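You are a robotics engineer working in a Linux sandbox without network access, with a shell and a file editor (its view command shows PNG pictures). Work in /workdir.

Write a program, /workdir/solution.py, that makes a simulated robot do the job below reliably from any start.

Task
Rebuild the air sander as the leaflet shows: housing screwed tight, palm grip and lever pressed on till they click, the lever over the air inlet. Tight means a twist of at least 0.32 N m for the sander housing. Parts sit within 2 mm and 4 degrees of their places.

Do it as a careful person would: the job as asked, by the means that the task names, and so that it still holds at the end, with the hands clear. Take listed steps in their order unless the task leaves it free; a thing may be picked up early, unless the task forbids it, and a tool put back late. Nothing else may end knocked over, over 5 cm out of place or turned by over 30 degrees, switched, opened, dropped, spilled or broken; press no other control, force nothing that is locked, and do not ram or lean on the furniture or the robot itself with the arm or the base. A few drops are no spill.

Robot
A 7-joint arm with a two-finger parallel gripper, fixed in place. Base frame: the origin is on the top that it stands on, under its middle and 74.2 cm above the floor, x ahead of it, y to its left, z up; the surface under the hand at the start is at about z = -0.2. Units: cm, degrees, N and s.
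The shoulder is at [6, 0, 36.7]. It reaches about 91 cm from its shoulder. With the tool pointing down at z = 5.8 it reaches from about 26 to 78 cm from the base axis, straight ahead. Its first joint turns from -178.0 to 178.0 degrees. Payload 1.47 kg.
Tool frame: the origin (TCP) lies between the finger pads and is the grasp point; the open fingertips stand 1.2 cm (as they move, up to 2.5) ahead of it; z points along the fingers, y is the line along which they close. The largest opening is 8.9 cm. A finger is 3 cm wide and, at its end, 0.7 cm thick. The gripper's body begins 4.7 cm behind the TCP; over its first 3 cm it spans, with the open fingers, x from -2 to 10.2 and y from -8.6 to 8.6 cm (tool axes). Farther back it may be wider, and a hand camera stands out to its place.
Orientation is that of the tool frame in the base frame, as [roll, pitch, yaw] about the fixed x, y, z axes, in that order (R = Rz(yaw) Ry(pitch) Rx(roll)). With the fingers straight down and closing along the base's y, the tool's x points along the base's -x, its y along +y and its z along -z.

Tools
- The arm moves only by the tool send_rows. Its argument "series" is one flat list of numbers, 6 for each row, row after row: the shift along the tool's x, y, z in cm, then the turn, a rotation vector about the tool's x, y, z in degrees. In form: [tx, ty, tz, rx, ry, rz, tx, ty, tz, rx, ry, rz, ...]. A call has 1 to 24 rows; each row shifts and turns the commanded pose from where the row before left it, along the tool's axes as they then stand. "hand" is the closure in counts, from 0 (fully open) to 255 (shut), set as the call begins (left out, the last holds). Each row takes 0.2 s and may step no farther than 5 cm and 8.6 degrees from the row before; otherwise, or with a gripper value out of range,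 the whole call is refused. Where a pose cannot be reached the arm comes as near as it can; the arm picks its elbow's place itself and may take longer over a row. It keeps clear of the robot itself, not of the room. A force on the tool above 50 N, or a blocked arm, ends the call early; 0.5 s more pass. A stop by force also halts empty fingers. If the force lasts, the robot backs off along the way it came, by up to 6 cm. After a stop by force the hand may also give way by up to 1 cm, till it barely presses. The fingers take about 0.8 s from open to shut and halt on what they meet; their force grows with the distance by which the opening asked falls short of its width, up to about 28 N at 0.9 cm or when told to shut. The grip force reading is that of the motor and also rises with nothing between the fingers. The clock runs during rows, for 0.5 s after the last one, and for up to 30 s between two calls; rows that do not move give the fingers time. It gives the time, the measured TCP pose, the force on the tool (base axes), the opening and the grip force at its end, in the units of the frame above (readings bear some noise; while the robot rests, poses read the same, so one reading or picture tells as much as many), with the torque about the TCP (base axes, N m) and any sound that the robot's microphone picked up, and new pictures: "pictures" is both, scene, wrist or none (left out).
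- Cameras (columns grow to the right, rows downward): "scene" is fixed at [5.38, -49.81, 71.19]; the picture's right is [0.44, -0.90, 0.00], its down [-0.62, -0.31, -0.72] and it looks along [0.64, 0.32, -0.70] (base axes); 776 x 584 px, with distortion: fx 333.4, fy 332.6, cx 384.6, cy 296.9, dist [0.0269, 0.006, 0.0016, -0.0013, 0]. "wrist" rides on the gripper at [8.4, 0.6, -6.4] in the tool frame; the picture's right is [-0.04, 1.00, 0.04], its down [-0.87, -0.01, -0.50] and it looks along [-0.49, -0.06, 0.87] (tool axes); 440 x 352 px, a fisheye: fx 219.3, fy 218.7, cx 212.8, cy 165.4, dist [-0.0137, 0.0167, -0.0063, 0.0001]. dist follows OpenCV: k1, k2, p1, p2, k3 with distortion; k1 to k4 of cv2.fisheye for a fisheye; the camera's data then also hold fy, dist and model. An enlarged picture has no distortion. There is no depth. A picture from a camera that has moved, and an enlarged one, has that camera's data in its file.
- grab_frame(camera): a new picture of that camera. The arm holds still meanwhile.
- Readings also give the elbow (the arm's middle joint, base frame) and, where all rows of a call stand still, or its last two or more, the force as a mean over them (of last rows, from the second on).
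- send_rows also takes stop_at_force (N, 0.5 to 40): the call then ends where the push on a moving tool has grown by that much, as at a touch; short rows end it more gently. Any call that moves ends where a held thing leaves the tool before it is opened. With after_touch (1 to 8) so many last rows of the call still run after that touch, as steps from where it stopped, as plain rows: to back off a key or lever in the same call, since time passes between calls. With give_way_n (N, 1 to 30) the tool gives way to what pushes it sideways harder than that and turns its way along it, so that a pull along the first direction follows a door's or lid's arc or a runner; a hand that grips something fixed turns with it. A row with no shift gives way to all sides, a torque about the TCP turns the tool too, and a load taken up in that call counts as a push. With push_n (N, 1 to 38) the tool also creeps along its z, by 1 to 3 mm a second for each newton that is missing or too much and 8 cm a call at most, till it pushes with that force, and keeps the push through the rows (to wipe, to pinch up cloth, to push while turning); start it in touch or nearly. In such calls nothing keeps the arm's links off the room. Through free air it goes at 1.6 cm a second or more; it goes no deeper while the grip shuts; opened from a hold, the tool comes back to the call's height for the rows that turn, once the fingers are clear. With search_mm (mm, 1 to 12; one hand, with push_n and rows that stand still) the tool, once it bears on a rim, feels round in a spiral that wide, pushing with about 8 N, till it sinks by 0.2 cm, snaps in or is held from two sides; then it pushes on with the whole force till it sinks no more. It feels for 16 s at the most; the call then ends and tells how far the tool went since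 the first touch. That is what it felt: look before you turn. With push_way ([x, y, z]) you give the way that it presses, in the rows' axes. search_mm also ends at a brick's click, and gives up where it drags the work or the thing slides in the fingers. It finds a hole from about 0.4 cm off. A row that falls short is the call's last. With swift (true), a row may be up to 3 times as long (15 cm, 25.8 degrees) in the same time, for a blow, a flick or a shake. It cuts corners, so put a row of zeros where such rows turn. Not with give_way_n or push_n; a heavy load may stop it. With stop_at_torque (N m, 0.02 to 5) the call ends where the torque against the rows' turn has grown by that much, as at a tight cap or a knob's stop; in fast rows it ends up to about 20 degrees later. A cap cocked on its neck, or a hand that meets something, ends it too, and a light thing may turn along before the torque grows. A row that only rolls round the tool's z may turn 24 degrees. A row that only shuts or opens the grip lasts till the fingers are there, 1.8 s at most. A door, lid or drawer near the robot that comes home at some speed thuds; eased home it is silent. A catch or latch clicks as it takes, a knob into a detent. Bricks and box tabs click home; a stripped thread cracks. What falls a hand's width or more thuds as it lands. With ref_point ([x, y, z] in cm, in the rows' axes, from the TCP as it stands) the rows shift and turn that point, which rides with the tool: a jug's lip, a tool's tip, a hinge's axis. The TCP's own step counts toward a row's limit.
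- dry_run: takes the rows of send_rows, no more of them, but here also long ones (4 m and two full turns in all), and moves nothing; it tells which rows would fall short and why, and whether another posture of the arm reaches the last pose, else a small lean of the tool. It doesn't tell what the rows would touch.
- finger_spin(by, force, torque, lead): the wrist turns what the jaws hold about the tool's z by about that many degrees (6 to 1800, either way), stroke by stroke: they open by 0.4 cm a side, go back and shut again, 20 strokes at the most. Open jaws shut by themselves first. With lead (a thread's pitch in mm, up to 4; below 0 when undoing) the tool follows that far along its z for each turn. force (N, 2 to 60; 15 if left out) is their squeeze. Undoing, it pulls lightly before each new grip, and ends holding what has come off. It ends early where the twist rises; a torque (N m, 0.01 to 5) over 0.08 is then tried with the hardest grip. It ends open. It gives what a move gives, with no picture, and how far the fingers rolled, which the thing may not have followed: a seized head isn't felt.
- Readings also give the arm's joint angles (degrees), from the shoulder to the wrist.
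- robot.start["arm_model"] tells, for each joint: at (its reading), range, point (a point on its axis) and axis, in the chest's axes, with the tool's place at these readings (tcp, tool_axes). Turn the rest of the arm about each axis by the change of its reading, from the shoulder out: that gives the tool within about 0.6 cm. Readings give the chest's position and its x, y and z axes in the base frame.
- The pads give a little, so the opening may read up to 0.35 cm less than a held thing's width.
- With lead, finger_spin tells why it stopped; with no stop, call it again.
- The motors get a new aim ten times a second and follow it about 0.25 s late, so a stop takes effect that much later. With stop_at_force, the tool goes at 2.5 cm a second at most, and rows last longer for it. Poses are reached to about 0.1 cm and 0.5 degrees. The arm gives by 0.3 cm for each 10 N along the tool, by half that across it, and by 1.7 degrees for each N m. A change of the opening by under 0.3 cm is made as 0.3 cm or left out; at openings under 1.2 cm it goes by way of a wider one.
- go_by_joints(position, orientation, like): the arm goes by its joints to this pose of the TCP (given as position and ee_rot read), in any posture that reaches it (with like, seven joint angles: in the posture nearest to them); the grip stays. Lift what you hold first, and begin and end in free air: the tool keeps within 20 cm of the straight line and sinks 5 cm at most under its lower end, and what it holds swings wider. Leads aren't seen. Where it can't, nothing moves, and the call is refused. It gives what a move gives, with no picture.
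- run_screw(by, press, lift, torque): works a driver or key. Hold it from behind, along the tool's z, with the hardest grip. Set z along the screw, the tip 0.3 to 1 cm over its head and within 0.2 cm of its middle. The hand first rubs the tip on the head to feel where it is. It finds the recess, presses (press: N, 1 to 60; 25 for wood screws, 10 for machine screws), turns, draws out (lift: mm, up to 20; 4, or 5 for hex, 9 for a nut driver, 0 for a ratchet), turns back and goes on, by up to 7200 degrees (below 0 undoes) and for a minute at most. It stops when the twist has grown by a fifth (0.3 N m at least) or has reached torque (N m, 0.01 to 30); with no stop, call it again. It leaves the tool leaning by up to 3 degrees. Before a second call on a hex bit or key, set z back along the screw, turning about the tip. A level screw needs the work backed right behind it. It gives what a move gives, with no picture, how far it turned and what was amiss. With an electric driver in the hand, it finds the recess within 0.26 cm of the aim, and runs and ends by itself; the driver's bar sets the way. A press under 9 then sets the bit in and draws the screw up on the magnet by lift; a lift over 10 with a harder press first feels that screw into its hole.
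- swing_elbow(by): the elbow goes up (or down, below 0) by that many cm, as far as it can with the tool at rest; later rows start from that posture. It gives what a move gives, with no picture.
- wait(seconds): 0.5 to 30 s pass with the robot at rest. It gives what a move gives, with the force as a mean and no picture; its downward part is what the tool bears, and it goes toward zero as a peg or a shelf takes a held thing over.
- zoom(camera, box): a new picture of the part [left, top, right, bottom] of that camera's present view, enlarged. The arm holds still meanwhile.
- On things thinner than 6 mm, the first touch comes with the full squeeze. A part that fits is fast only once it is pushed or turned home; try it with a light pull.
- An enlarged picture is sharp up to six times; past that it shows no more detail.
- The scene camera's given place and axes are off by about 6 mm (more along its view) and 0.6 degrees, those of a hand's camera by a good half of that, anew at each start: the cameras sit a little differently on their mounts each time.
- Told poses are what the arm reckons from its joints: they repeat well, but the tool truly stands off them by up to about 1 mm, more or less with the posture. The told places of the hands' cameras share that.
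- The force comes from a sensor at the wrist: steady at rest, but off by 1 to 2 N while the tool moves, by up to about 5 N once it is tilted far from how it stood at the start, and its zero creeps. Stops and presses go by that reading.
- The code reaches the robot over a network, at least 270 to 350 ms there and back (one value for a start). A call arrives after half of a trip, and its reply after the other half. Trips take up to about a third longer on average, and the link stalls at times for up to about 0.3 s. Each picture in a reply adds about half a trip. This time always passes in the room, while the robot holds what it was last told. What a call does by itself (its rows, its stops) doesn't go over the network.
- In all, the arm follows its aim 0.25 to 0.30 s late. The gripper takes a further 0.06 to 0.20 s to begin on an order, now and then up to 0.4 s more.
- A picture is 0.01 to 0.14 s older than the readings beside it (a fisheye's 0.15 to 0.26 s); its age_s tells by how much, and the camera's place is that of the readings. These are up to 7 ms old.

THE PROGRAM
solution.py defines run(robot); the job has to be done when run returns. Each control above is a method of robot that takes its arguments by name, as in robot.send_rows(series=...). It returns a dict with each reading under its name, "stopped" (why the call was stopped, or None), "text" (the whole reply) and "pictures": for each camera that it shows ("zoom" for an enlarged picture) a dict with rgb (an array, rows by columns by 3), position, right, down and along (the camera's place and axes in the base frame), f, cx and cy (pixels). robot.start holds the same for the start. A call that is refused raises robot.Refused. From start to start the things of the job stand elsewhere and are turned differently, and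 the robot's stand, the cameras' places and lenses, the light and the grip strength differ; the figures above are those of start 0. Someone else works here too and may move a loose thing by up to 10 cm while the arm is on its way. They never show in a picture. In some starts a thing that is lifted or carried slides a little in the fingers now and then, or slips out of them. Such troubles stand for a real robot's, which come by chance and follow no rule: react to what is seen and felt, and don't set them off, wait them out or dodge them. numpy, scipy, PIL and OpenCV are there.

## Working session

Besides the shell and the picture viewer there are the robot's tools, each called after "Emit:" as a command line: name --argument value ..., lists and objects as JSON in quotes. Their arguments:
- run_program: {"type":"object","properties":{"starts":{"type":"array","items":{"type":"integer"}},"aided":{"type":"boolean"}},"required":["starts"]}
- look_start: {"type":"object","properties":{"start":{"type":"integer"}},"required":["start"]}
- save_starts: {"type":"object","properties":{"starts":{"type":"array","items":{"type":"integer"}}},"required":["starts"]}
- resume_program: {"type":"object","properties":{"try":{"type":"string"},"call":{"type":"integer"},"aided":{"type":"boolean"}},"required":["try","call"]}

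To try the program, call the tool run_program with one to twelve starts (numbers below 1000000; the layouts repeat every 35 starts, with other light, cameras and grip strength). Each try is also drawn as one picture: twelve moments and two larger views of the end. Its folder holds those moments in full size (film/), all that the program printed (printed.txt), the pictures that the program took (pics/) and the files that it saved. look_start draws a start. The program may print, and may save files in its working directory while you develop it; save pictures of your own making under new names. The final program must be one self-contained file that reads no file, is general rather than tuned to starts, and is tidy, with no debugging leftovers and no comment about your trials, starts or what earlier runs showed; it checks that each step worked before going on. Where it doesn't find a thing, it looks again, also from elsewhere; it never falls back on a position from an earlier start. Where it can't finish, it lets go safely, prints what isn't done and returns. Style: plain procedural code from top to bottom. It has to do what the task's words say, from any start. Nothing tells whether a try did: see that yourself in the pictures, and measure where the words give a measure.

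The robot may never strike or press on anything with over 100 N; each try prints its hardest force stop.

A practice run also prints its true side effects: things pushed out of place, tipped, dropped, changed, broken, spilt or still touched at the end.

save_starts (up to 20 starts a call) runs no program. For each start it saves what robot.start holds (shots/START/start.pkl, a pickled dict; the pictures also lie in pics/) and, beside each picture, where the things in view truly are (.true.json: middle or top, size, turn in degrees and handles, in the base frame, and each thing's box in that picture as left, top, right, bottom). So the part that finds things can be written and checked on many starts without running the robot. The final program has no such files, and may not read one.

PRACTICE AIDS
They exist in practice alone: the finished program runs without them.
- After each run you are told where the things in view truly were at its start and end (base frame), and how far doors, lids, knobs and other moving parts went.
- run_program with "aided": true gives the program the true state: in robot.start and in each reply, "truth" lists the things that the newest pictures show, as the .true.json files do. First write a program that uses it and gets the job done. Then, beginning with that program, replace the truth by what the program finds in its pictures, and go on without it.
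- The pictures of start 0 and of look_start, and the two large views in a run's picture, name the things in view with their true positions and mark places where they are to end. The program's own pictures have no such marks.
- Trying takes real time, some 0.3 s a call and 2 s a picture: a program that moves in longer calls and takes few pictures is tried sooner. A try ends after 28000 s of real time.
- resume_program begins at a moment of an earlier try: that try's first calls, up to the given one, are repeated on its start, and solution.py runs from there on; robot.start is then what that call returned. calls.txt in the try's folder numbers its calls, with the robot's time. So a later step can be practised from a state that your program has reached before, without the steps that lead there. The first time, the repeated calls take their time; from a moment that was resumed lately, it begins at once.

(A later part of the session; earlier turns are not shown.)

```bash
cd /workdir && cat src/p2_cam.py src/p4_parts.py
```

```text
# ---------------------------------------------------------------- pictures

def as_view(picture):
    """A picture with the told pose of its camera. The whites of wide pictures hint at the colour cast."""
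    told, rgb = shift(*picture["position"]), picture["rgb"].astype("f")
    told[:3, :3] = np.transpose([picture["right"], picture["down"], picture["along"]])
    if picture.get("model") == "fisheye":
        arm["white"] = np.median(rgb[rgb.min(2) >= np.percentile(rgb.min(2), 92)], 0) + 1
    soft = cv2.GaussianBlur(rgb * np.sqrt(arm["white"][1] / arm["white"]), (0, 0), 0.8)
    return dict(picture, told=told, soft=soft, grain=np.median(abs(np.diff(soft, axis=0))) + 0.1)


def eye(view):
    return view["told"] @ world["mount"]


def pixels(view, points):
    """Where points that are given in the camera's frame show in its picture."""
    flat, depth = points[..., :2], points[..., 2:]
    if view.get("model") == "fisheye":
        aside = norm(flat, axis=-1, keepdims=True) + 1e-9
        angle = np.arctan2(aside, depth)
        bent = angle * np.polyval([*view["dist"][::-1], 1], np.minimum(angle, 1.3) ** 2)
        return flat / aside * bent * [view["f"], view["fy"]] + [view["cx"], view["cy"]]
    return flat / np.maximum(depth, 1e-3) * view["f"] + [view["cx"], view["cy"]]


def sample(view, points, image=None):
    """The picture's colours at a grid of points in the base frame; 0 outside of it."""
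    at = pixels(view, carried(inv(eye(view)), points)).astype("f")
    return cv2.remap(view["soft"] if image is None else image, at, None, cv2.INTER_LINEAR)


def whole_view():
    settle()
    return as_view(arm["robot"].grab_frame(camera="wrist")["pictures"]["wrist"])


def close_view(point, radius):
    """An enlarged picture of what lies within a radius of a point."""
    settle()
    lens = arm["lens"]
    size = np.array(lens["rgb"].shape[1::-1])
    seen = carried(inv(arm["pose"] @ arm["camera"] @ world["mount"]), point)
    half = np.clip(lens["f"] * np.arctan2(radius, norm(seen)), 30, size.min() / 2)
    middle = np.clip(pixels(lens, seen), half, size - half)
    box = np.r_[middle - half, middle + half].tolist()
    return as_view(arm["robot"].zoom(camera="wrist", box=box)["pictures"]["zoom"])


def look_down_on(point, distance, apart=0):
    """Brings the camera steeply over a point, at least so far from where it is.

    The camera's told pose is truest while the forearm is not rolled far.
    """
    set_opening(WIDEST)
    camera = pointing_down(0, 18) @ shift(*-arm["camera"][:3, 3])
    ways = np.array([(slant, turn) for slant in range(-48, 37, 12)
                     for turn in (0, 45, -45, 90, -90, 135, -135, 165, -165)])
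    poses = np.array([shift(*point) @ spin("z", bearing(point)) @ spin("y", slant) @ spin("z", turn)
                      @ shift(0, 0, distance) @ camera for slant, turn in ways])
    joints = postures(poses)
    usable = norm(((poses - arm["pose"]) @ arm["camera"])[:, :3, 3], axis=1) >= apart
    usable &= clearance(joints, arm["width"]) > 1.5
    costs = abs(ways + [1, 0]) @ [1, 0.03] + 0.4 * (abs(joints[:, 4]) - 30).clip(0)
    return any(travel(pose) for pose in poses[usable][costs[usable].argsort()[:3]])


def table_grid(middle, half, cell):
    """Level points around a point, with rows along y and columns along x."""
    steps = np.arange(-round(half / cell), round(half / cell) + 1) * cell
    x, y = np.meshgrid(steps, steps)
    return np.dstack([x, y, 0 * x]) + middle


def ramp(value, low, high):
    return np.clip((value - low) / (high - low), 0, 1).astype("f")


def tones(rgb):
    """Redness, blueness and brightness, as logarithms."""
    red, green, blue = np.moveaxis(np.log(rgb + 10.0), -1, 0)
    return red - green, blue - green, green


def colours(view):
    """How well each pixel matches each colour class, judged against the table and the holder's wood."""
    if "colours" not in view:
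        red, blue, light = tones(view["soft"])
        palest = max(-0.22, 0.38 * sum(world["green"][:2]))
        green = (red < 0.45 * palest) & (blue < 0.05) & (red + blue < palest)
        if green.mean() > 0.1:
            world["green"] = [np.median(tone[green]) for tone in (red, blue, light)]
        r, b, level = world["green"]
        like = (red * r + blue * b) / (r * r + b * b)
        unlike = abs(red * b - blue * r) / (r * r + b * b)
        table = ramp(like, 0.4, 0.7) * ramp(unlike / np.maximum(like, 1), 0.6, 0.35)
        warm = ramp(red - blue, 0.22, 0.44) * ramp(red, -0.15, -0.03)
        cold = ramp(blue - red, 0.28, 0.5) * ramp(blue, 0, 0.15)
        plain = (1 - table) * (1 - warm) * (1 - cold)
        amid_wood = ramp(ndimage.uniform_filter(warm, round(2.4 * view["f"] / LOOK_DISTANCE)), 0.4, 0.6)
        pocket = amid_wood * ramp(red + light - level, -0.6, -0.85)
        wood = np.minimum(world["wood"], WOOD_REDNESS + 0.3 * amid_wood)
        view["colours"] = dict(
            table=table, any=1 - table, warm=warm, blue=cold, steel=plain * ramp(light - level, -1.15, -0.9),
            grey=plain * ramp(light - level, -0.8, -0.55), black=plain * ramp(light - level, -0.45, -0.7),
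            red=ramp(red, 0.05, 0.3) * ramp(blue, -0.45, -0.25), orange=warm * ramp(red, 0.3, 0.45),
            brown=ramp(red - wood, 0.16, 0.31) * (1 - pocket))
    return view["colours"]


def lumps(mask):
    """The connected pieces of a mask, the largest first."""
    labels, _ = ndimage.label(mask)
    return [labels == i + 1 for i in np.argsort(-np.bincount(labels.ravel())[1:])[:40]]


def hull_of(mask, corners=None):
    """The filled convex hull of a mask, or of some corners in a mask of that shape."""
    corners = np.argwhere(mask)[:, ::-1] if corners is None else corners
    hull = cv2.convexHull(corners.round().astype(np.int32))
    return cv2.fillConvexPoly(np.zeros(mask.shape[:2], np.uint8), hull, 1) > 0


def covered(view, points):
    """The pixels that the hull of some points covers."""
    return hull_of(view["rgb"], pixels(view, carried(inv(eye(view)), points)))


def outside(shapes, pose, points, camera):
    """How far level points lie outside of some posed shapes, as they show from a camera's place.

    A shape is a ring (inner, outer), a box (left, right, near, far) or the corners of a solid.
    """
    ways = carried(spin("z", heading_of(pose) + 7.5), circle(1, 0, count=24)[:, :3]).T
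    away, gaps = norm(points, axis=-1), []
    for shape in shapes:
        if len(shape) == 2:
            gaps.append(np.maximum(shape[0] - away, away - shape[1]))
            continue
        solid = carried(pose, shape if len(shape) > 4 else [(x, y, 0) for x in shape[:2] for y in shape[2:]])
        shadow = camera + (solid - camera) * camera[2] / (camera[2] - solid[:, 2:])
        gaps.append((points @ ways - (shadow @ ways).max(0)).max(-1))
    return np.min(gaps, 0)


def mean_over(image, kernel):
    return cv2.filter2D(image, -1, kernel / kernel.sum(), borderType=cv2.BORDER_CONSTANT)


def best_match(views, grid, colour, shapes, headings, allowed=1, ground=0):
    """The score and the pose of the place on a grid where a coloured shape stands out best.

    Around it there has to be table, or other ground that is known.
    """
    cell = grid[0, 1, 0] - grid[0, 0, 0]
    around = table_grid(0, 1.2 * max(np.abs(shape).max() for shape in shapes) + 1.6, cell / world["scale"])
    seen = [((eye(view)[:3, 3] - grid.mean((0, 1))) / world["scale"],
             sample(view, grid, colours(view)[colour]), sample(view, grid, 1 - colours(view)[colour]),
             np.maximum(sample(view, grid, colours(view)["table"]), ground)) for view in views]

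    def matched(heading):
        score = allowed
        for camera, match, other, table in seen:
            away = outside(shapes, spin("z", heading), around, camera)
            score = score * mean_over(match, ramp(away, cell / 2, -cell / 2))
            score *= mean_over(other, abs(away - 0.35) < 0.25) ** 2
            score *= ramp(mean_over(table, abs(away - 1.2) < 0.3), -0.15, 0.7)
        return abs(score.max()) ** (1 / len(views)), heading, score.argmax()

    best = max(map(matched, headings))
    if len(headings) > 1:
        best = max(map(matched, best[1] + np.arange(-4.5, 5, 1.5)))
    return best[0], shift(*grid.reshape(-1, 3)[best[2]]) @ spin("z", best[1])


# ---------------------------------------------------------------- fitting shapes to pictures

def circle(radius, height, contrast=(0, 0, 0), arc=(0, 360), count=48):
    """An outline: rows of point, tangent and the colour step to look for (zeros: any)."""
    angle = np.radians(np.linspace(*arc, 2 * count + 1)[1::2])
    x, y, zero = np.cos(angle), np.sin(angle), 0 * angle
    return np.c_[radius * x, radius * y, zero + height, -y, x, zero, np.tile(contrast, (count, 1))]


def line(start, end, contrast=(0, 0, 0), count=8):
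    """A straight outline; the colour step is from its right side to its left."""
    points = np.linspace(start, end, count + 2)[1:-1]
    return np.c_[points, np.tile([*np.subtract(end, start), *contrast], (count, 1))]


def strip(profile, half_width, contrast):
    """The outlines around a strip that follows a profile of x and z."""
    rim = [(x, -half_width, z) for x, z in profile] + [(x, half_width, z) for x, z in profile[::-1]]
    return [line(a, b, contrast, 12) for a, b in zip(rim, rim[1:] + rim[:1])]


def find_edges(view, outline, pose, span):
    """Looks across an outline, posed in the camera's frame, for the nearest strong edges."""
    at = pixels(view, carried(pose, outline[:, :3]))
    along = pixels(view, carried(pose, outline[:, :3] + 1e-3 * outline[:, 3:6])) - at
    along /= norm(along, axis=1, keepdims=True) + 1e-12
    normal, steps = along[:, ::-1] * [-1, 1], np.arange(-span - 1, span + 1.01, 0.5)
    across = at[:, None] + normal[:, None] * steps[:, None]
    band = np.mean([cv2.remap(view["soft"], (across + aside * along[:, None]).astype("f"), None,
                              cv2.INTER_CUBIC, borderMode=cv2.BORDER_REPLICATE)
                    for aside in (-4, -2, 0, 2, 4)], 0)
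    change, contrast = band[:, :-2] - band[:, 2:], outline[:, None, 6:]
    size = norm(contrast, axis=2)
    slope = np.where(size > 0, (change * contrast).sum(2) / (size + 1e-9), 0.7 * norm(change, axis=2))
    peaks = slope * (slope == ndimage.maximum_filter1d(slope, 3))
    best = np.argmax(peaks[:, 1:-1] * np.exp(-0.5 * (steps[2:-2] / span) ** 2), 1)
    before, peak, after = (slope[np.arange(len(at)), best + i] for i in range(3))
    nudge = np.clip(0.5 * (before - after) / np.minimum(before - 2 * peak + after, -1e-6), -1, 1)
    inside = ((at > 3) & (at < np.array(view["rgb"].shape[1::-1]) - 4)).all(1)
    weight = inside * ramp(peak / view["grain"], 2.2, 5) * (peak >= np.maximum(before, after))
    return at + (steps[best + 2] + 0.5 * nudge)[:, None] * normal, normal, weight


def fit_edges(views, outlines, posed, x, spans, spread):
    """Adjusts x till the outlines, at posed(x, view) in each camera's frame, lie on edges.

    Gives x and, for each point of the outlines, whether an edge was found there.
    """
    first = x = np.array(x, float)

    def gaps(x):
        return np.concatenate([
            ((pixels(view, carried(posed(x, view), outline[:, :3])) - at) * normal).sum(1)
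            for view, outline, (at, normal, _) in zip(views, outlines, edges)])

    for span in spans:
        edges = [find_edges(view, outline, posed(x, view), span)
                 for view, outline in zip(views, outlines)]
        seen = np.concatenate([found[2] for found in edges])
        gap = gaps(x)
        rates = np.transpose([(gaps(x + 0.01 * way) - gap) / 0.01 for way in np.diag(spread)])
        step = np.zeros(len(x))
        for tolerance in np.geomspace(span, max(0.5, span / 5), 6):
            trusted = rates.T * seen / (1 + ((gap + rates @ step) / tolerance) ** 2) / EDGE_DOUBT ** 2
            step = np.linalg.solve(trusted @ rates + np.eye(len(x)), (first - x) / spread - trusted @ gap)
        x = x + step * spread
    return x, (seen > 0.2) & (abs(gaps(x)) < 1.5)


# ---------------------------------------------------------------- finding and measuring parts

def sized(pose):
    """A pose that also brings nominal sizes to their true scale."""
    return pose @ np.diag([world["scale"]] * 3 + [1])


def middle_of(name, pose):
    return carried(sized(pose), [0, 0, PARTS[name].height / 2])


def drum(radius, bottom, top, count=12):
    """The corners of an upright cylinder."""
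    return np.vstack([circle(radius, height, count=count)[:, :3] for height in (bottom, top)])


def corners(name):
    """Points that span a part. The last three of the housing's are those of its inlet."""
    length, radius, height = PARTS[name][:3]
    if name == "housing":
        return np.array([*drum(radius, 0, 5.75), *circle(2.2, 6.5, count=12)[:, :3], (0, 0, height),
                         (5.9, 0, 4.5), (3, -1, 5.5), (3, 1, 3.5)])
    if length:
        return np.array(list(product(np.linspace(-length, length, 6), (-radius, radius), (0, height))))
    return drum(radius, 0, height)


def lowest(name, pose):
    return carried(sized(pose), corners(name))[:, 2].min()


def grounded(name, pose):
    return above(pose, world["table"] - lowest(name, pose))


def about_middle(name, pose, turn):
    """A part's pose after a turn about its middle, given in the base's axes."""
    return shift(*middle_of(name, pose)) @ turn @ shift(*-middle_of(name, pose)) @ pose


def remember(name, pose):
    """Keeps a part's pose, and blocks that cover it."""
    world["parts"][name], world["blocks"][name] = pose, []
    points = carried(sized(pose), corners(name))
    disc = not PARTS[name].length and abs(pose[2, 2]) > 0.9
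    groups = [(points[:-3], disc), (points[-3:], False)] if name == "housing" else [(points, disc)]
    for group, rounded in groups:
        middle, size, heading = cv2.minAreaRect(group[:, :2].astype("f"))
        shape = (0, 0, 0.52 * max(size)) if rounded else (size[0] / 2, size[1] / 2, 0)
        world["blocks"][name].append((*middle, heading, *shape, group[:, 2].max()))
    if name == "holder" and "vane" in world["loose"]:
        world["blocks"]["vanes"] = [block_at(pose, 2 * VANE_PITCH + 0.15, 0.4, 0, 2.1)]


def stances(name):
    """The ways a part may rest: its pose on the ground, and the level, shape and colour of what shows."""
    length, radius, height, colour, face = PARTS[name]
    if name == "housing":
        solids = [drum(radius, 0, 5.75), drum(2.2, 5, 6.5), drum(0.74, 6, 6.9),
                  carried(shift(0, 0, 4.4) @ spin("y", 90), drum(0.865, 2.5, 3.9))]
        # It lies on its side or on its dome, rolled till the inlet props it.
        slants = [(90, 67), (126, 54), (146, 40)] if name in world["fallen"] else [(90, 67)]
        turns = [spin("zy", (side * roll, tilt)) @ shift(0, 0, -3.3)
                 for tilt, roll in slants for side in (-1, 1)]
        rests = [above(turn, -carried(turn, corners(name))[:, 2].min()) for turn in turns]
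< truncated 46 characters >rest, -radius), solid) for solid in solids], colour)
                for rest in (np.eye(4), *rests)]
    ways, turns = [(np.eye(4), height, face, colour)], [(spin("x", 90), radius)]
    if name not in world["fallen"]:
        return ways
    if name == "vane":
        ways, turns = [], turns + [(spin("y", 90), length), (np.eye(4), height / 2)]
    if "bearing" in name:
        colour = "grey"
        ways.append((np.eye(4), height, [(0.5, face[0][0]), (face[0][1], radius)], colour))
    # On edge, polished steel mirrors the table at both ends.
    shown = [0.75 if colour in ("grey", "steel") and not length else 1, 1, 1]
    for turn, level in turns:
        rest = turn @ shift(0, 0, -height / 2)
        ways.append((above(rest, level), level, [carried(rest, corners(name) * shown)], colour))
    return ways


def spot(name, views, place, half, lifts=(0,), ruled_out=()):
    """What looks most like a part around a place, or lifted off its level by some heights.

    Gives a score and a rough pose for each of the part's stances, the best first.
    """
    found, in_holder = [], world["blocks"].get("vanes", []) if name == "vane" else []
    last = heading_of(world["parts"].get(name, np.eye(4)))
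    for rest, level, shapes, colour in stances(name):
        round_face = all(len(shape) == 2 for shape in shapes)
        headings = [0] if round_face else last + np.arange(-90, 90 if len(shapes) == 1 else 270, 10)
        grid = table_grid(place, half, 0.125 if round_face or abs(np.hstack(shapes)).max() < 2 else 0.25)
        allowed = (norm((grid - world["foot"])[..., :2], axis=-1) > 3) == (height_of(place) < 3)
        for point in [*ruled_out, *in_holder]:
            allowed &= norm(grid[..., :2] - point[:2], axis=-1) > 0.9
        ground = name in world["fallen"] and distance_to_blocks(on_table(grid), [name, "stand"]) < 0.5
        score, pose = likeliest(best_match(views, grid + [0, 0, (level + lift) * world["scale"]],
                                           colour, shapes, headings, allowed, ground) for lift in lifts)
        found.append((score, sized(pose) @ above(rest, -level) @ inv(sized(np.eye(4)))))
    return sorted(found, key=lambda pair: -pair[0])


def take_stock(views):
    """Notes where the loose parts show clearly, in some views with their middles and half widths."""
    for name in world["loose"] - world["fallen"]:
        score, pose = likeliest(spot(name, [view], on_table(point), half)[0] for view, point, half in views)
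        if score > (0.7 if name in world["parts"] else 0.55):
            remember(name, pose)


def silhouette(name, camera):
    """The outline of a part that shows its side to a place in its own frame."""
    radius, height = PARTS[name][1:3]
    points = drum(radius - 0.01, 0.01, height - 0.01, 48)
    if name == "lever":
        profile = [(-3.48, 0), (-3.48, 0.6), (-3.19, 0.97), (-0.2, 0.97), (3.5, 0.2), (3.5, 0)]
        points = np.array([(x, y, z) for x, z in profile for y in (-radius, radius)])
    across = Rotation.align_vectors([[0, 0, 1]], [camera])[0].apply(points - camera)
    rim = points[ConvexHull(across[:, :2] / across[:, 2:]).vertices]
    return [line(a, b, ANY, int(1 + 24 * norm(a - b) / np.ptp(points)))
            for a, b in zip(rim, np.roll(rim, -1, 0))]


def underside(name):
    """The edges that show of a part that lies upside down."""
    if name == "lever":
        return (strip([(-3.48, 0), (-0.2, 0), (3.5, 0)], 0.725, ANY)
                + strip([(SOCKET - 0.485, 0), (SOCKET + 0.485, 0)], 0.365, ANY))
    rings = {"lower plate": [(2.316, 0.06), (1.24, 0)], "palm grip": [(2.7, 0.06), (0.78, 0.74)],
             "upper plate": [(2.31, 0.1), (2.14, 0.12), (0.54, 0.44)]}
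    return [circle(*ring) for ring in rings[name]]


def outline(name, camera):
    """The edges of a part that show from a place in its own frame."""
    length, radius, height, colour, face = PARTS[name]
    front, back = direction(camera) + np.array([[-60, 60], [95, 265]])
    steep = norm(camera[:2]) < 0.25 * camera[2]
    far_side, near_count = ((0, 360), 0) if steep else (back, 24)
    if camera[2] < -0.62 * norm(camera) and name in ONE_WAY_UP:
        edges = underside(name)
    elif camera[2] < 0.62 * norm(camera) and name != "housing":
        edges = silhouette(name, camera)
    elif "bearing" in name:
        seal = np.array(BLUE if colour == "blue" else RED)
        edges = [circle(face[0][1] - 0.005, height, seal), circle(0.69, height, -seal)]
    elif name == "lower plate":
        edges = [circle(0.53, 1.165), circle(2.316, 1.42, GREY)]
    elif name == "upper plate":
        edges = [circle(2.31, 1.07, WARM, far_side), circle(0.54, 0.7, count=32),
                 circle(1.125, 1.12, ANY, front, 16), circle(2.315, -0.12, ANY, front, near_count)]
    elif name == "cylinder":
        edges = [circle(2.057, 1.826, GREY), circle(1.722, 1.826, np.negative(GREY))]
        edges[1][:, 0] += 0.12
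    elif name == "palm grip":
        edges = [circle(0.797, height, count=32), circle(2.7, 0.04, DARK, front, near_count),
                 circle(*((2.72, 0.49) if steep else (2.61, 0.97)), DARK, far_side, 32)]
    elif name == "rotor":
        edges = [circle(0.502, 1.81, count=30), circle(radius, 0, DARK, front, near_count)]
        for slot in range(0, 360, 72):
            rim = carried(spin("z", slot) @ shift(0, 0, 1.8),
                          [(1.5, 0.18, 0), (0.67, 0.18, 0), (0.67, -0.18, 0), (1.5, -0.18, 0)])
            edges += [line(a, b, SLOT, count) for a, b, count in zip(rim, rim[1:], (8, 3, 8))]
            edges.append(circle(1.522, height, ANY, (slot + 14, slot + 58), 6))
    elif name == "housing":
        edges = [circle(0.739, 6.87), circle(radius, -0.06, WARM, front, near_count),
                 circle(radius, 5.73, WARM, far_side)]
        edges += strip([(2.85, 4.4), (3.8, 4.4)], 0.865, WARM)[::2]
        edges += strip([(4.7, 4.4), (5.8, 4.4)], 0.4, WARM)[::2]
    elif name == "lever":
        edges = strip([(-3.19, 0.945), (-0.2, 0.92), (3.49, 0.13)], 0.725, GREY)
        edges += [line((x, -y, 0.895), (x, y, 0.895), LIGHT, 12) for x, y in ((-0.234, 0.7), (-0.18, -0.7))]
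    else:
        edges = strip([(-length, height), (0, height), (length, height)], radius,
                      WARM if name == "holder" else ANY)
    return np.vstack(edges)


def variants(pose, turns, *steps):
    """A pose turned by some angles, each also after some level steps to and fro."""
    return [pose @ shift(*step, 0) @ spin("z", turn)
            for step in [(0, 0), *steps, *np.negative(steps)] for turn in turns]


def measure(name, views, guesses, spread, spans=(14, 9, 5, 3, 2)):
    """Fits a part's edges to some views. Gives the share of them that was found, and its pose.

    The told places of later views may be a little off against the first.
    """
    def posed(x, view):
        return sized(inv(eye(view)) @ shift(*x[6:] * (view is not views[0]), 0) @ guess @ moved(x))

    fits = []
    for guess in guesses:
        outlines = [outline(name, carried(inv(guess), eye(view)[:3, 3])) for view in views]
        x, found = fit_edges(views, outlines, posed, np.zeros(8), spans, np.r_[spread, 0.05, 0.05])
        fits.append((found.mean() - min(0.1, 0.01 * norm(x[3:5])) - (norm(x[:3]) > 3), guess @ moved(x)))
    _fit(views, name, guesses[0], likeliest(fits))  #D
    return likeliest(fits)


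def part_view(name, pose):
    length, radius, height = PARTS[name][:3]
    return close_view(middle_of(name, pose), 1.1 * max(length, radius, 0.7 * height) + 1)


def measure_vane(views, guess):
    """Fits a loose vane to its colour in some views. Gives how well it matches, and its pose."""
    middle, grid = middle_of("vane", guess), table_grid(0, 2, 0.04)
    seen = np.array([sample(view, grid + middle, colours(view)["brown"]) for view in views])

    def away(x):
        pose = shift(*-middle) @ about_middle("vane", guess, moved(x))
        level = spin("z", direction(pose[:3, 0 if lean(pose) < 45 else 2]))
        solid = carried(inv(level) @ sized(pose), corners("vane"))
        return np.array([outside([solid], level, grid, eye(view)[:3, 3] - middle) for view in views])

    x = least_squares(lambda x: np.r_[np.ravel(np.clip(0.5 - 10 * away(x), 0, 1) - seen), x[3:5] / 2],
                      np.zeros(6), x_scale=[0.1, 0.1, 0.1, 5, 5, 5], max_nfev=20).x
    inside, near = away(x) < 0, away(x) < 0.4
    overlap = seen[inside].sum() / np.maximum(seen, inside)[near].sum()
    return overlap ** 1.5, about_middle("vane", guess, moved(x))


def doubt(name, view, pose):
    """What speaks against a part's pose: nothing bears it, it is inside the work, or shows the wrong face."""
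    middle, upright = middle_of(name, pose), lean(pose) < 90
    points = np.array([*carried(sized(pose), corners(name)), middle])
    gap = min(lowest(name, pose) - world["table"], distance_to_blocks(points, [name]).min())
    sunk = name in SEATS and norm((middle - world["foot"])[:2]) < 2.3 and height_of(middle) < SEATS[name].home
    wrong_face = False
    if "plate" in name and abs(pose[2, 2]) > 0.7:
        pocket = find_edges(view, circle(1.15, PARTS[name].height * upright), sized(inv(eye(view)) @ pose), 9)
        wrong_face = (pocket[2].mean() > 0.5) != (upright == (name == "upper plate"))
    return 0.3 * max(0, abs(gap) - 0.5) + 0.5 * wrong_face + sunk


def make_out(name, views, rough):
    """The pose of a part that close views show near a rough pose, and how much speaks for it."""
    place = np.r_[middle_of(name, rough)[:2], lowest(name, rough)]
    lifts, flips, tilts = [0], [np.eye(4)], [np.eye(4)]
    spread, spans = (0.3, 0.3, 0.08, 1, 1, 30), (14, 9, 5, 3, 2)
    if name in world["fallen"]:
        lifts = np.arange(0, 2.6, 0.5) if height_of(place) < 3 else np.arange(-2, 5, 0.5)
        tilts += [spin(axis, angle) for axis in "xy" for angle in (-20, 20)]
        spread, spans = (0.3, 0.3, 0.4, 15, 15, 30), (24, 18, *spans)
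        if name in ONE_WAY_UP:
            flips.append(above(spin("x", 180), PARTS[name].height * world["scale"]))
    unknown = {"rotor": [range(0, 72, 12)], "cylinder": [range(0, 360, 45)], "lever": [(0, 180), (0.3, 0)]}
    fits = []
    for score, guess in spot(name, views, place, 3 + max(PARTS[name][:3]), lifts):
        if name == "housing" and lean(guess) > 45:
            tries = [(0.25 + 0.7 * score, guess)]
        elif name == "vane":
            tries = [measure_vane(views, guess)]
        else:
            tries = []
            for tilt in tilts:
                guesses = variants(about_middle(name, guess, tilt), *unknown.get(name, [[0]]))
                tries += [measure(name, views, guesses @ flip, spread, spans) for flip in flips]
                if likeliest(tries)[0] > 0.7:
                    break
        fits += [(found + 0.3 * score - doubt(name, views[0], pose), pose) for found, pose in tries]
        found, pose = likeliest(tries); log("fit", name, score, found, lean(pose), height_of([0, 0, lowest(name, pose)]), _err(name, pose))  #D
    return likeliest(fits)


def settled(name, pose):
    """A pose that is nearly level and nearly on the table, made quite so."""
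    axis = abs(pose[2, :3]).argmax()
    slope = np.degrees(np.cross(pose[:3, axis], [0, 0, np.sign(pose[2, axis])]))
    if not PARTS[name].length and axis < 2:
        slope = np.degrees(np.cross([0, 0, pose[2, 2]], pose[:3, 2]))
    level = about_middle(name, pose, moved(np.r_[0, 0, 0, slope]))
    gap = lowest(name, level) - world["table"] - 0.4 * (name == "housing")
    return grounded(name, level) if norm(slope) < 15 and gap < 0.3 - 0.015 * norm(slope) else pose


def inspect(name, rough):
    """Looks at what seems to be a loose part from above and from one side, or two. Its pose, or None."""
    place = middle_of(name, rough)
    sight = (arm["pose"] @ arm["camera"])[:3, 3] - place
    if norm(sight - [0, 0, LOOK_DISTANCE]) > 5 and not look_down_on(place, LOOK_DISTANCE):
        return None
    world["steep view"], fits = part_view(name, rough), []
    for apart in (10, 20):
        slanted = [part_view(name, rough)] if look_down_on(place, LOOK_DISTANCE, apart) else []
        if fits and not slanted:
            break
        _rough([world["steep view"], *slanted], name, rough)  #D
        fits.append(make_out(name, [world["steep view"], *slanted], rough))
        if not 0.3 < fits[-1][0] < (1 if name in world["fallen"] else 0.85):
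            break
    merit, pose = likeliest(fits)
    if merit < 0.72 or name == "vane" and on_work(name, pose):
        return None
    remember(name, settled(name, pose))
    return world["parts"][name]


def places_to_search(name):
    """Points to look at and from how far: where a part was last, then all over the table."""
    last = on_table(middle_of(name, world["parts"].get(name, on_shaft(0))))
    points = world["floor"][2::22, 2::22][hull_of(world["bare"])[2::22, 2::22]]
    points = sorted(points[abs(reach(points) - 52) < 36], key=lambda point: norm(point - last))
    places = [(last, LOOK_DISTANCE)] + [(point, SURVEY_DISTANCE) for point in [last, *points]]
    if name in world["fallen"] and norm(last - world["foot"]) < 5:
        places.insert(0, (np.r_[world["foot"][:2], world["blocks"]["work"][0][-1]], LOOK_DISTANCE))
    return places


def likenesses(name):
    """Rough poses of what looks like a part; in a second round, fainter ones and all its stances count."""
    places = places_to_search(name)
    if name in world["fallen"] and name in world["blocks"]:
        yield world["parts"][name]
    for least in (0.5, 0.25):
        ruled_out = []
        for point, distance in places:
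            log("EV s") if distance > LOOK_DISTANCE else 0  #D
            if not look_down_on(point, distance):
                continue
            view = close_view(point, 0.46 * distance)
            take_stock([(view, point, 0.47 * distance)])
            for _ in range(5):
                score, pose = spot(name, [view], point, 0.47 * distance, ruled_out=ruled_out)[0]
                log("spot", name, score, middle_of(name, pose), lean(pose))  #D
                if score < (least if distance > LOOK_DISTANCE else 0.25):
                    break
                ruled_out.append(middle_of(name, pose))
                yield pose
        world["fallen"].add(name)


def locate(name):
    """Finds a part and measures it. Its pose, or None."""
    for rough in likenesses(name):
        pose = inspect(name, rough)
        if pose is not None:
            return pose
    return None


def key_point(name, pose):
    """The point of a part's underside that has to find its seat."""
    return carried(sized(pose), [SOCKET * (name == "lever"), 0, 0])


def on_work(name, pose):
    """Whether a part has entered its seat."""
    key = key_point(name, pose)
    aside = norm((key - world["foot"])[:2])
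    entered = height_of(key) < SEATS[name].entered and lean(pose) < 30
    return entered and aside < (1.7 if name == "vane" else 0.4)
```

```bash
cd /workdir && cat src/p3_room.py | head -180; cat ed.py build.py s.sh src/dev.py src/x_vanes.py dev/t70.py
```

```text
# ---------------------------------------------------------------- the fixture and the room

def spot_fixture(view, around):
    """The place of a yellow ring on a blue plate with bare table around it, or None."""
    grid = table_grid([*around[:2], world["table"] + 0.7], 48, 0.2)
    away = norm(table_grid(0, 10, 0.2), axis=-1)
    blue, warm, table = (sample(view, grid, colours(view)[name]) for name in ("blue", "warm", "table"))
    score = mean_over(1 - table, away < 6) * ramp(mean_over(blue, abs(away - 5) < 1), 0, 0.4)
    score *= mean_over(1 - blue, away < 3.6) * ramp(mean_over(warm, abs(away - 3.4) < 0.6), 0, 0.2)
    score *= ramp(mean_over(table, away > 9), 0.2, 0.6) * (abs(reach(grid) - 52) < 26)
    log("fixture", grid.reshape(-1, 3)[score.argmax()], score.max())  #D
    return grid.reshape(-1, 3)[score.argmax()] - [0, 0, 0.7] if score.max() > 0.4 else None


def find_fixture(scene):
    """Looks first where the room's camera is aimed, then ahead and to both sides."""
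    aim = scene["position"] - scene["along"] * scene["position"][2] / scene["along"][2]
    for side in (np.clip(bearing(aim), -55, 55), 0, 45, -45, 25, -25, 70, -70):
        place = carried(shift(*arm["shoulder"][:2], 0) @ spin("z", side), [52, 0, 0])
        for _ in range(2):
            seen = place is not None and look_down_on(place, SURVEY_DISTANCE)
            place = spot_fixture(whole_view(), place) if seen else None
        if place is not None:
            return place
    return None


def survey(middle):
    """Wide and enlarged pictures from above a point and from a ring around it."""
    ring = carried(shift(*middle) @ spin("z", bearing(middle) - 30), circle(29, 0, count=6)[:, :3])
    wide, close = [], []
    for point in [*ring, middle]:
        if look_down_on(point, SURVEY_DISTANCE) or look_down_on(point, SURVEY_DISTANCE + 10):
            wide.append(whole_view())
            close.append((close_view(point, 21), point, 22))
    return wide, close


def fixture_outline(view, foot):
    """The edges of the shaft's tip, the flange and the yellow pad that a view can show."""
    sight = foot - eye(view)[:3, 3]
    far, aside = direction(sight), norm(sight[:2])
    half = 180 - np.degrees(np.arccos(min(1, 2.4 / aside)))
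    bright, yellow = (0.33, 0.33, 0.33), (0.5, 0.5, -1)
    edges = [circle(2.36, 3.94, bright, (far - half, far + half)), circle(0.464, 8.59, count=36),
             circle(3.54, 0.69, yellow, (far + 100, far + 260) if aside > 3 else (0, 360))]
    if aside > 3:
        edges.append(circle(2.35, 3.38, bright, (far + half + 10, far + 350 - half), 30))
    return np.vstack(edges)


def measure_fixture(guess):
    """Finds the fixture's place and scale, and how the camera truly sits on the hand."""
    over = shift(*-arm["camera"][:2, 3], 0)
    steep, slanted = [], []
    for turn, height, offset in ((0, 26, over), (-120, 15.5, over), (-120, 14.5, None), (0, 14.5, None),
                                 (0, 15.5, over), (120, 24, over), (120, 15.5, over), (120, 14.5, None)):
        pose = above(shift(*guess), height) @ pointing_down(bearing(guess) + turn)
        if travel(pose if offset is None else pose @ offset):
            view = close_view(guess + [0, 0, 4], 4.2)
            (slanted if offset is None else steep).append(view)
    if len(steep) < 3 or not slanted:
        return False
    return fit_fixture(steep, slanted, guess)


def mounted(x):
    """The camera's true pose against its told one, for a shift across the tool and a turn."""
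    return moved(np.r_[[x[0], x[1], 0] @ arm["camera"][:3, :3], x[2:5]])


def spot_pad(view, guess):
    """The pixels of the yellow pad's rim, in a view from above."""
    grid, radii = table_grid(guess + [0, 0, 0.7], 6, 0.06), np.arange(3.1, 4.3, 0.06)
    warm, away = sample(view, grid, colours(view)["warm"]), norm(table_grid(0, 4.4, 0.06), axis=-1)
    scores = np.array([mean_over(warm, abs(away - radius + 0.1) < 0.1)
                       - mean_over(warm, abs(away - radius - 0.1) < 0.1) for radius in radii])
    size, row, column = np.unravel_index(scores.argmax(), scores.shape)
    return pixels(view, carried(inv(eye(view)), circle(radii[size], 0)[:, :3] + grid[row, column]))


def fit_fixture(steep, slanted, guess):
    """Fits the camera's mount and the fixture's place and scale: first to the pad, then to all edges."""
    def posed(x, view):
        return inv(view["told"] @ mounted(x)) @ shift(*x[5:8]) @ np.diag([x[8], x[8], x[8], 1])

    def gaps(x):
        return np.ravel([pixels(view, carried(posed(x, view), circle(3.54, 0.69)[:, :3])) - rim
                         for view, rim in zip(steep, rims)])

    rims, views = [spot_pad(view, guess) for view in steep], steep + slanted
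    first, spread = np.r_[np.zeros(5), guess, 1.05], np.r_[[0.3] * 5, 2, 2, 1, 0.05]
    x = least_squares(lambda x: np.r_[gaps(x) / 10, (x - first) / spread], first, x_scale="jac").x
    log("coarse", x, abs(gaps(x)).mean())  #D
    x, found = fit_edges(views, [fixture_outline(view, x[5:8]) for view in views], posed, x,
                         (14, 10, 7, 5, 3, 2, 2), spread)
    log("fine", x, found.mean())  #D
    if found.mean() > 0.6:
        world.update(mount=mounted(x), foot=x[5:8], table=x[7], scale=x[8])
    return found.mean() > 0.6


def on_shaft(height, heading=0.0):
    """The pose on the shaft's axis at a nominal height over the table."""
    return above(shift(*world["foot"]), height * world["scale"]) @ spin("z", heading)


def touch_shaft():
    """Ties the heights in the pictures to the fingertips, by a light touch on the shaft's tip."""
    tip = above(on_shaft(SHAFT_TOP), fingertip(0)) @ pointing_down(bearing(world["foot"]))
    set_opening(0)
    if not travel(above(tip, 2), WORK):
        return False
    touched = not rise(-3.5, 0.2, stop_at_force=3)
    settle()
    error = arm["pose"][2, 3] - tip[2, 3]
    log("touch", error, arm["force"])  #D
    rise(4)
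    set_opening(WIDEST)
    world["mount"] = shift(*-error * arm["camera"][2, :3]) @ world["mount"]
    world["foot"][2] = world["table"] = world["table"] + error
    return touched


def map_room(views):
    """Maps the bulky things: space is free where some picture shows the table through it."""
    floor = table_grid(world["foot"], 66, ROOM_CELL)
    levels = np.arange(0, ROOM_HEIGHT + 15, ROOM_CELL)[:, None, None]
    cells = np.vstack([floor + [0, 0, level] for level in levels.ravel()])
    free = np.any([sample(view, cells, cv2.erode(colours(view)["table"], None)) > 0.5
                   for view in views], 0).reshape(-1, *floor.shape[:2]) | (levels > ROOM_HEIGHT)
    away = (floor - world["foot"])[..., :2]
    taken = hull_of(lumps(free[0])[0]) & ~free[0] & (reach(floor) > 27) & (norm(away, axis=-1) > 9)
    taken &= distance_to_blocks(floor) > 2.5
    solid = levels < np.zeros(taken.shape)
    for rank, lump in enumerate(lumps(ndimage.binary_opening(taken))):
        thing = ndimage.binary_dilation(hull_of(lump), iterations=4) & ~free
        if rank == 0:
            # The largest is the leaflet, which leans back from its front edge.
            ways = circle(1, 0, count=360)[:, :2]
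            front = (away[lump] @ ways.T).min(0)
            solid |= thing & (levels < 2.2 * (away @ ways[front.argmax()] - front.max() + 0.5))
        elif thing[:round(12 / ROOM_CELL)].all(0).any():
            solid |= thing
    world["room"] = (ndimage.distance_transform_edt(~solid.T) - 0.3) * ROOM_CELL
    world.update(floor=floor, bare=free[0])


def block_at(pose, length, width, rounding, top):
    """A block of some nominal size around a pose."""
    return (*pose[:2, 3], heading_of(pose), *world["scale"] * np.array([length, width, rounding]),
            on_shaft(top)[2, 3])


def block_work(radius, top):
    """Lets the shaft, and a post of that nominal size, count as blocks."""
    world["blocks"]["work"] = [block_at(on_shaft(0), 0, 0, radius, top)]
    world["blocks"]["shaft"] = [block_at(on_shaft(0), 0, 0, 0.5, SHAFT_TOP)]


def block_plate(view):
    """Lets the fixture's plate and what stands on it count as blocks."""
    _, pose = best_match([view], table_grid(world["foot"] + [0, 0, 0.5], 11, 0.2), "any",
                         [(-6.4, 6.4, -4.4, 4.4)], range(0, 180, 3))
    plate = on_shaft(0, heading_of(pose))
    world["blocks"].update(
        plate=[block_at(plate, 6.45, 4.45, 0, 0.55), block_at(plate, 0, 0, 3.55, 0.7)],
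        clamps=[block_at(plate, 5.65, 0.92, 0, 2.1), block_at(plate, 0, 0, 3.1, 2.2)],
        bolts=[block_at(sized(plate) @ shift(x, y, 0), 0, 0, 0.45, 0.9)
               for x in (-5.4, 5.4) for y in (-3.35, 3.35)])


def sub(f,a,b,n=1):
    p='/workdir/src/'+[x for x in __import__('os').listdir('/workdir/src') if x.startswith(f)][0]; s=open(p).read()
    assert s.count(a)>=1,('missing',f,a[:60]); assert n==0 or s.count(a)==n,('many',f,a[:60],s.count(a))
    open(p,'w').write(s.replace(a,b))
def fn(f,name,text):
    import re
    p='/workdir/src/'+[x for x in __import__('os').listdir('/workdir/src') if x.startswith(f)][0]; s=open(p).read()
    a=s.index(f'\ndef {name}(')+1; m=re.search(r'\n\n\n',s[a:]); b=a+m.end()
    open(p,'w').write(s[:a]+(text.strip('\n')+'\n\n\n' if text else '')+s[b:])
import sys,re
# usage: build.py dev|final part...
mode=sys.argv[1]; parts=sys.argv[2:]
import glob
if not parts: parts=sorted(glob.glob('src/p*.py'))
s=''.join(open(p).read() for p in parts)
if mode=='final': s=''.join(l for l in s.splitlines(True) if not l.rstrip().endswith('#D')).rstrip()+'\n'
else: s+=open('src/dev.py').read()
open('solution.py','w').write(s); compile(s,'solution.py','exec'); print(len(s.splitlines()),'lines')
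#!/bin/bash
python3 dev/sum.py $1 | sed -E 's/ =-?0\.0[0-9]//g; s/The sander is rebuilt\./OK/; s/  snap//g; s/  thud SLIPstopped://g'


# ---- dev harness
import pickle as _pk, time as _tm, traceback as _tb
_L=[]; _N=[0]
np.set_printoptions(suppress=True,linewidth=200,precision=3)
def _f(a):
    if isinstance(a,(float,np.floating)): return f'{a:.3f}'
    return str(a)
def log(*a):
    with open('log.txt','a') as f: print(*[_f(x) for x in a],file=f)
_SK=('time_s','position','ee_rot','ft_force','torque','width','finger_force','joint angles','elbow','chest position','chest axes','mean force',"joints allow a turn about the tool's z of")
class _Spy:
    def __init__(s,r): s.r=r; s.start=r.start; s.Refused=r.Refused
    def __getattr__(s,n):
        def call(**k):
            _N[0]+=1
            try: r=getattr(s.r,n)(**k)
            except s.r.Refused as e: log(f'#{_N[0]} REFUSED',n,k,e); raise
            if r.get('pictures'):
                for c,p in r['pictures'].items():
                    p['i']=len(_L); p=dict(p); p['jpg']=cv2.imencode('.png',p.pop('rgb'))[1]
                    p.update(truth=r.get('truth'),pose=arm.get('pose'),width=arm.get('width'),tag=arm.get('tag',''),call=_N[0],mount=world.get('mount'),scale=world.get('scale'),table=world.get('table'),foot=world.get('foot')); _L.append(p); arm['truth']=r.get('truth')
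                log(f'#{_N[0]} pic {len(_L)-1}',n,arm.get('tag',''))
            elif 'position' in r:
                ex=' | '.join(l for l in r['text'].split('\n') if l.split(':')[0] not in _SK).replace("stops so far: 1, the hardest at 50 N","").replace("the force on the tool changed by as much as was asked; the commanded pose now lies on the row's line, as far along as the tool got",'TOUCH')
                log(f"#{_N[0]} {r['time_s']}",n[:4],r['position'],'F',r['ft_force'],'Tz',r['torque'][2],'w',r['width'],np.round(r['joint angles']).astype(int) if n[0]=='g' else {a:b for a,b in k.items() if a not in('series','seconds')} or '',ex)
            return r
        return call
_TN={'lower plate':'lower end plate','upper plate':'upper end plate','rotor':'slotted rotor','cylinder':'motor cylinder','vane':'rotor vane','holder':'vane holder','housing':'sander housing','lever':'throttle lever'}
def _fit(views,name,guess,best):
    import sys
    for v in views: _L[v['i']].setdefault('fits',[]).append((name,sys._getframe(2+(sys._getframe(2).f_code.co_name=='measure_rotor')).f_code.co_name,guess,*best))
def _rough(views,name,rough):
    _L[views[-1]['i']]['rough']=(name,rough,[v['i'] for v in views],{k:__import__('copy').deepcopy(world[k]) for k in('blocks','fallen','parts')})
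def _err(name,pose):
    T=[t for t in arm.get('truth') or [] if t['name']==_TN.get(name,name)]
    if not T: return ''
    m=middle_of(name,pose); t=min(T,key=lambda t:norm(m-t['centre']))
    if name=='housing': m=carried(sized(pose),[1.62,0,3.78])
    return f"TRUE err {np.round(10*(m-t['centre']),1)} yaw {wrap(heading_of(pose)-t['yaw'],{'rotor':72,'vane':180,'holder':180}.get(name,360)):.0f} tilt {t['tilt']}"
def _final():
    arm['tag']='final'; close_view(on_shaft(8)[:3,3],9)
_run=run
def run(robot):
    try: _run(_Spy(robot))
    except BaseException: log(_tb.format_exc()); raise
    finally:
        log('cpu',_tm.process_time()); _pk.dump((_L,{k:v for k,v in world.items() if k!='room'},{k:v for k,v in arm.items() if k in('model','chest','shoulder','camera','white')}),open('log.pkl','wb'))
# ---- practice only: stops after the vanes
def _run(robot):
    arm['tag']='finding'
    if not get_ready(robot): return
    for n,f in (("lower end plate", lambda: fit_disc("lower plate", TOUCH)),("rotor", lambda: fit_disc("rotor", TOUCH, bearing(world["foot"]) + np.arange(36, 360, 72))),("cylinder", lambda: fit_disc("cylinder", TOUCH)),("vanes", fit_vanes)):
        log('=====',n); arm['tag']=n
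        if not f(): print('failed',n); return
exec(open('dev/t68.py').read().split('R=[]')[0])
for d in sorted(sum([glob.glob(f'runs/{p}_*' if '_' not in p else f'runs/{p}') for p in sys.argv[2:]],[])):
    try: L,w,a=pickle.load(open(d+'/log.pkl','rb'))
    except Exception: continue
    world.update(w); arm.update(a); order=[]; rows=[]
    for p in [v for v in L if any(f[1]=='rotor_slots' for f in v.get('fits',[]))]:
        v=as_view(dict(p,rgb=cv2.imdecode(p['jpg'],1))); P=p['fits'][0][4]
        if rows: P=P@spin('z',72*round(wrap(rows[-1][0]-heading_of(P))/72))
        S=[sized(P@spin('z',72*k)) for k in range(5)]
        for k in range(5):
            if k not in order and tones(sample(v,carried(S[k],table_grid([1.25,0,1.79],.1,.05))).mean((0,1)))[0]>.25: order.append(k)
        rows.append((heading_of(P),[round(lie(v,S[k])[1],1) for k in order]))
    way=[l.split()[-1] for l in open(d+'/log.txt') if l.startswith('bed')][-1:]
    print(d[-3:],*[x[:-4] for x in way],' | '.join('%.0f: '%h+' '.join('%+.1f'%y for y in Y) for h,Y in rows[-int(sys.argv[1]):]))
```

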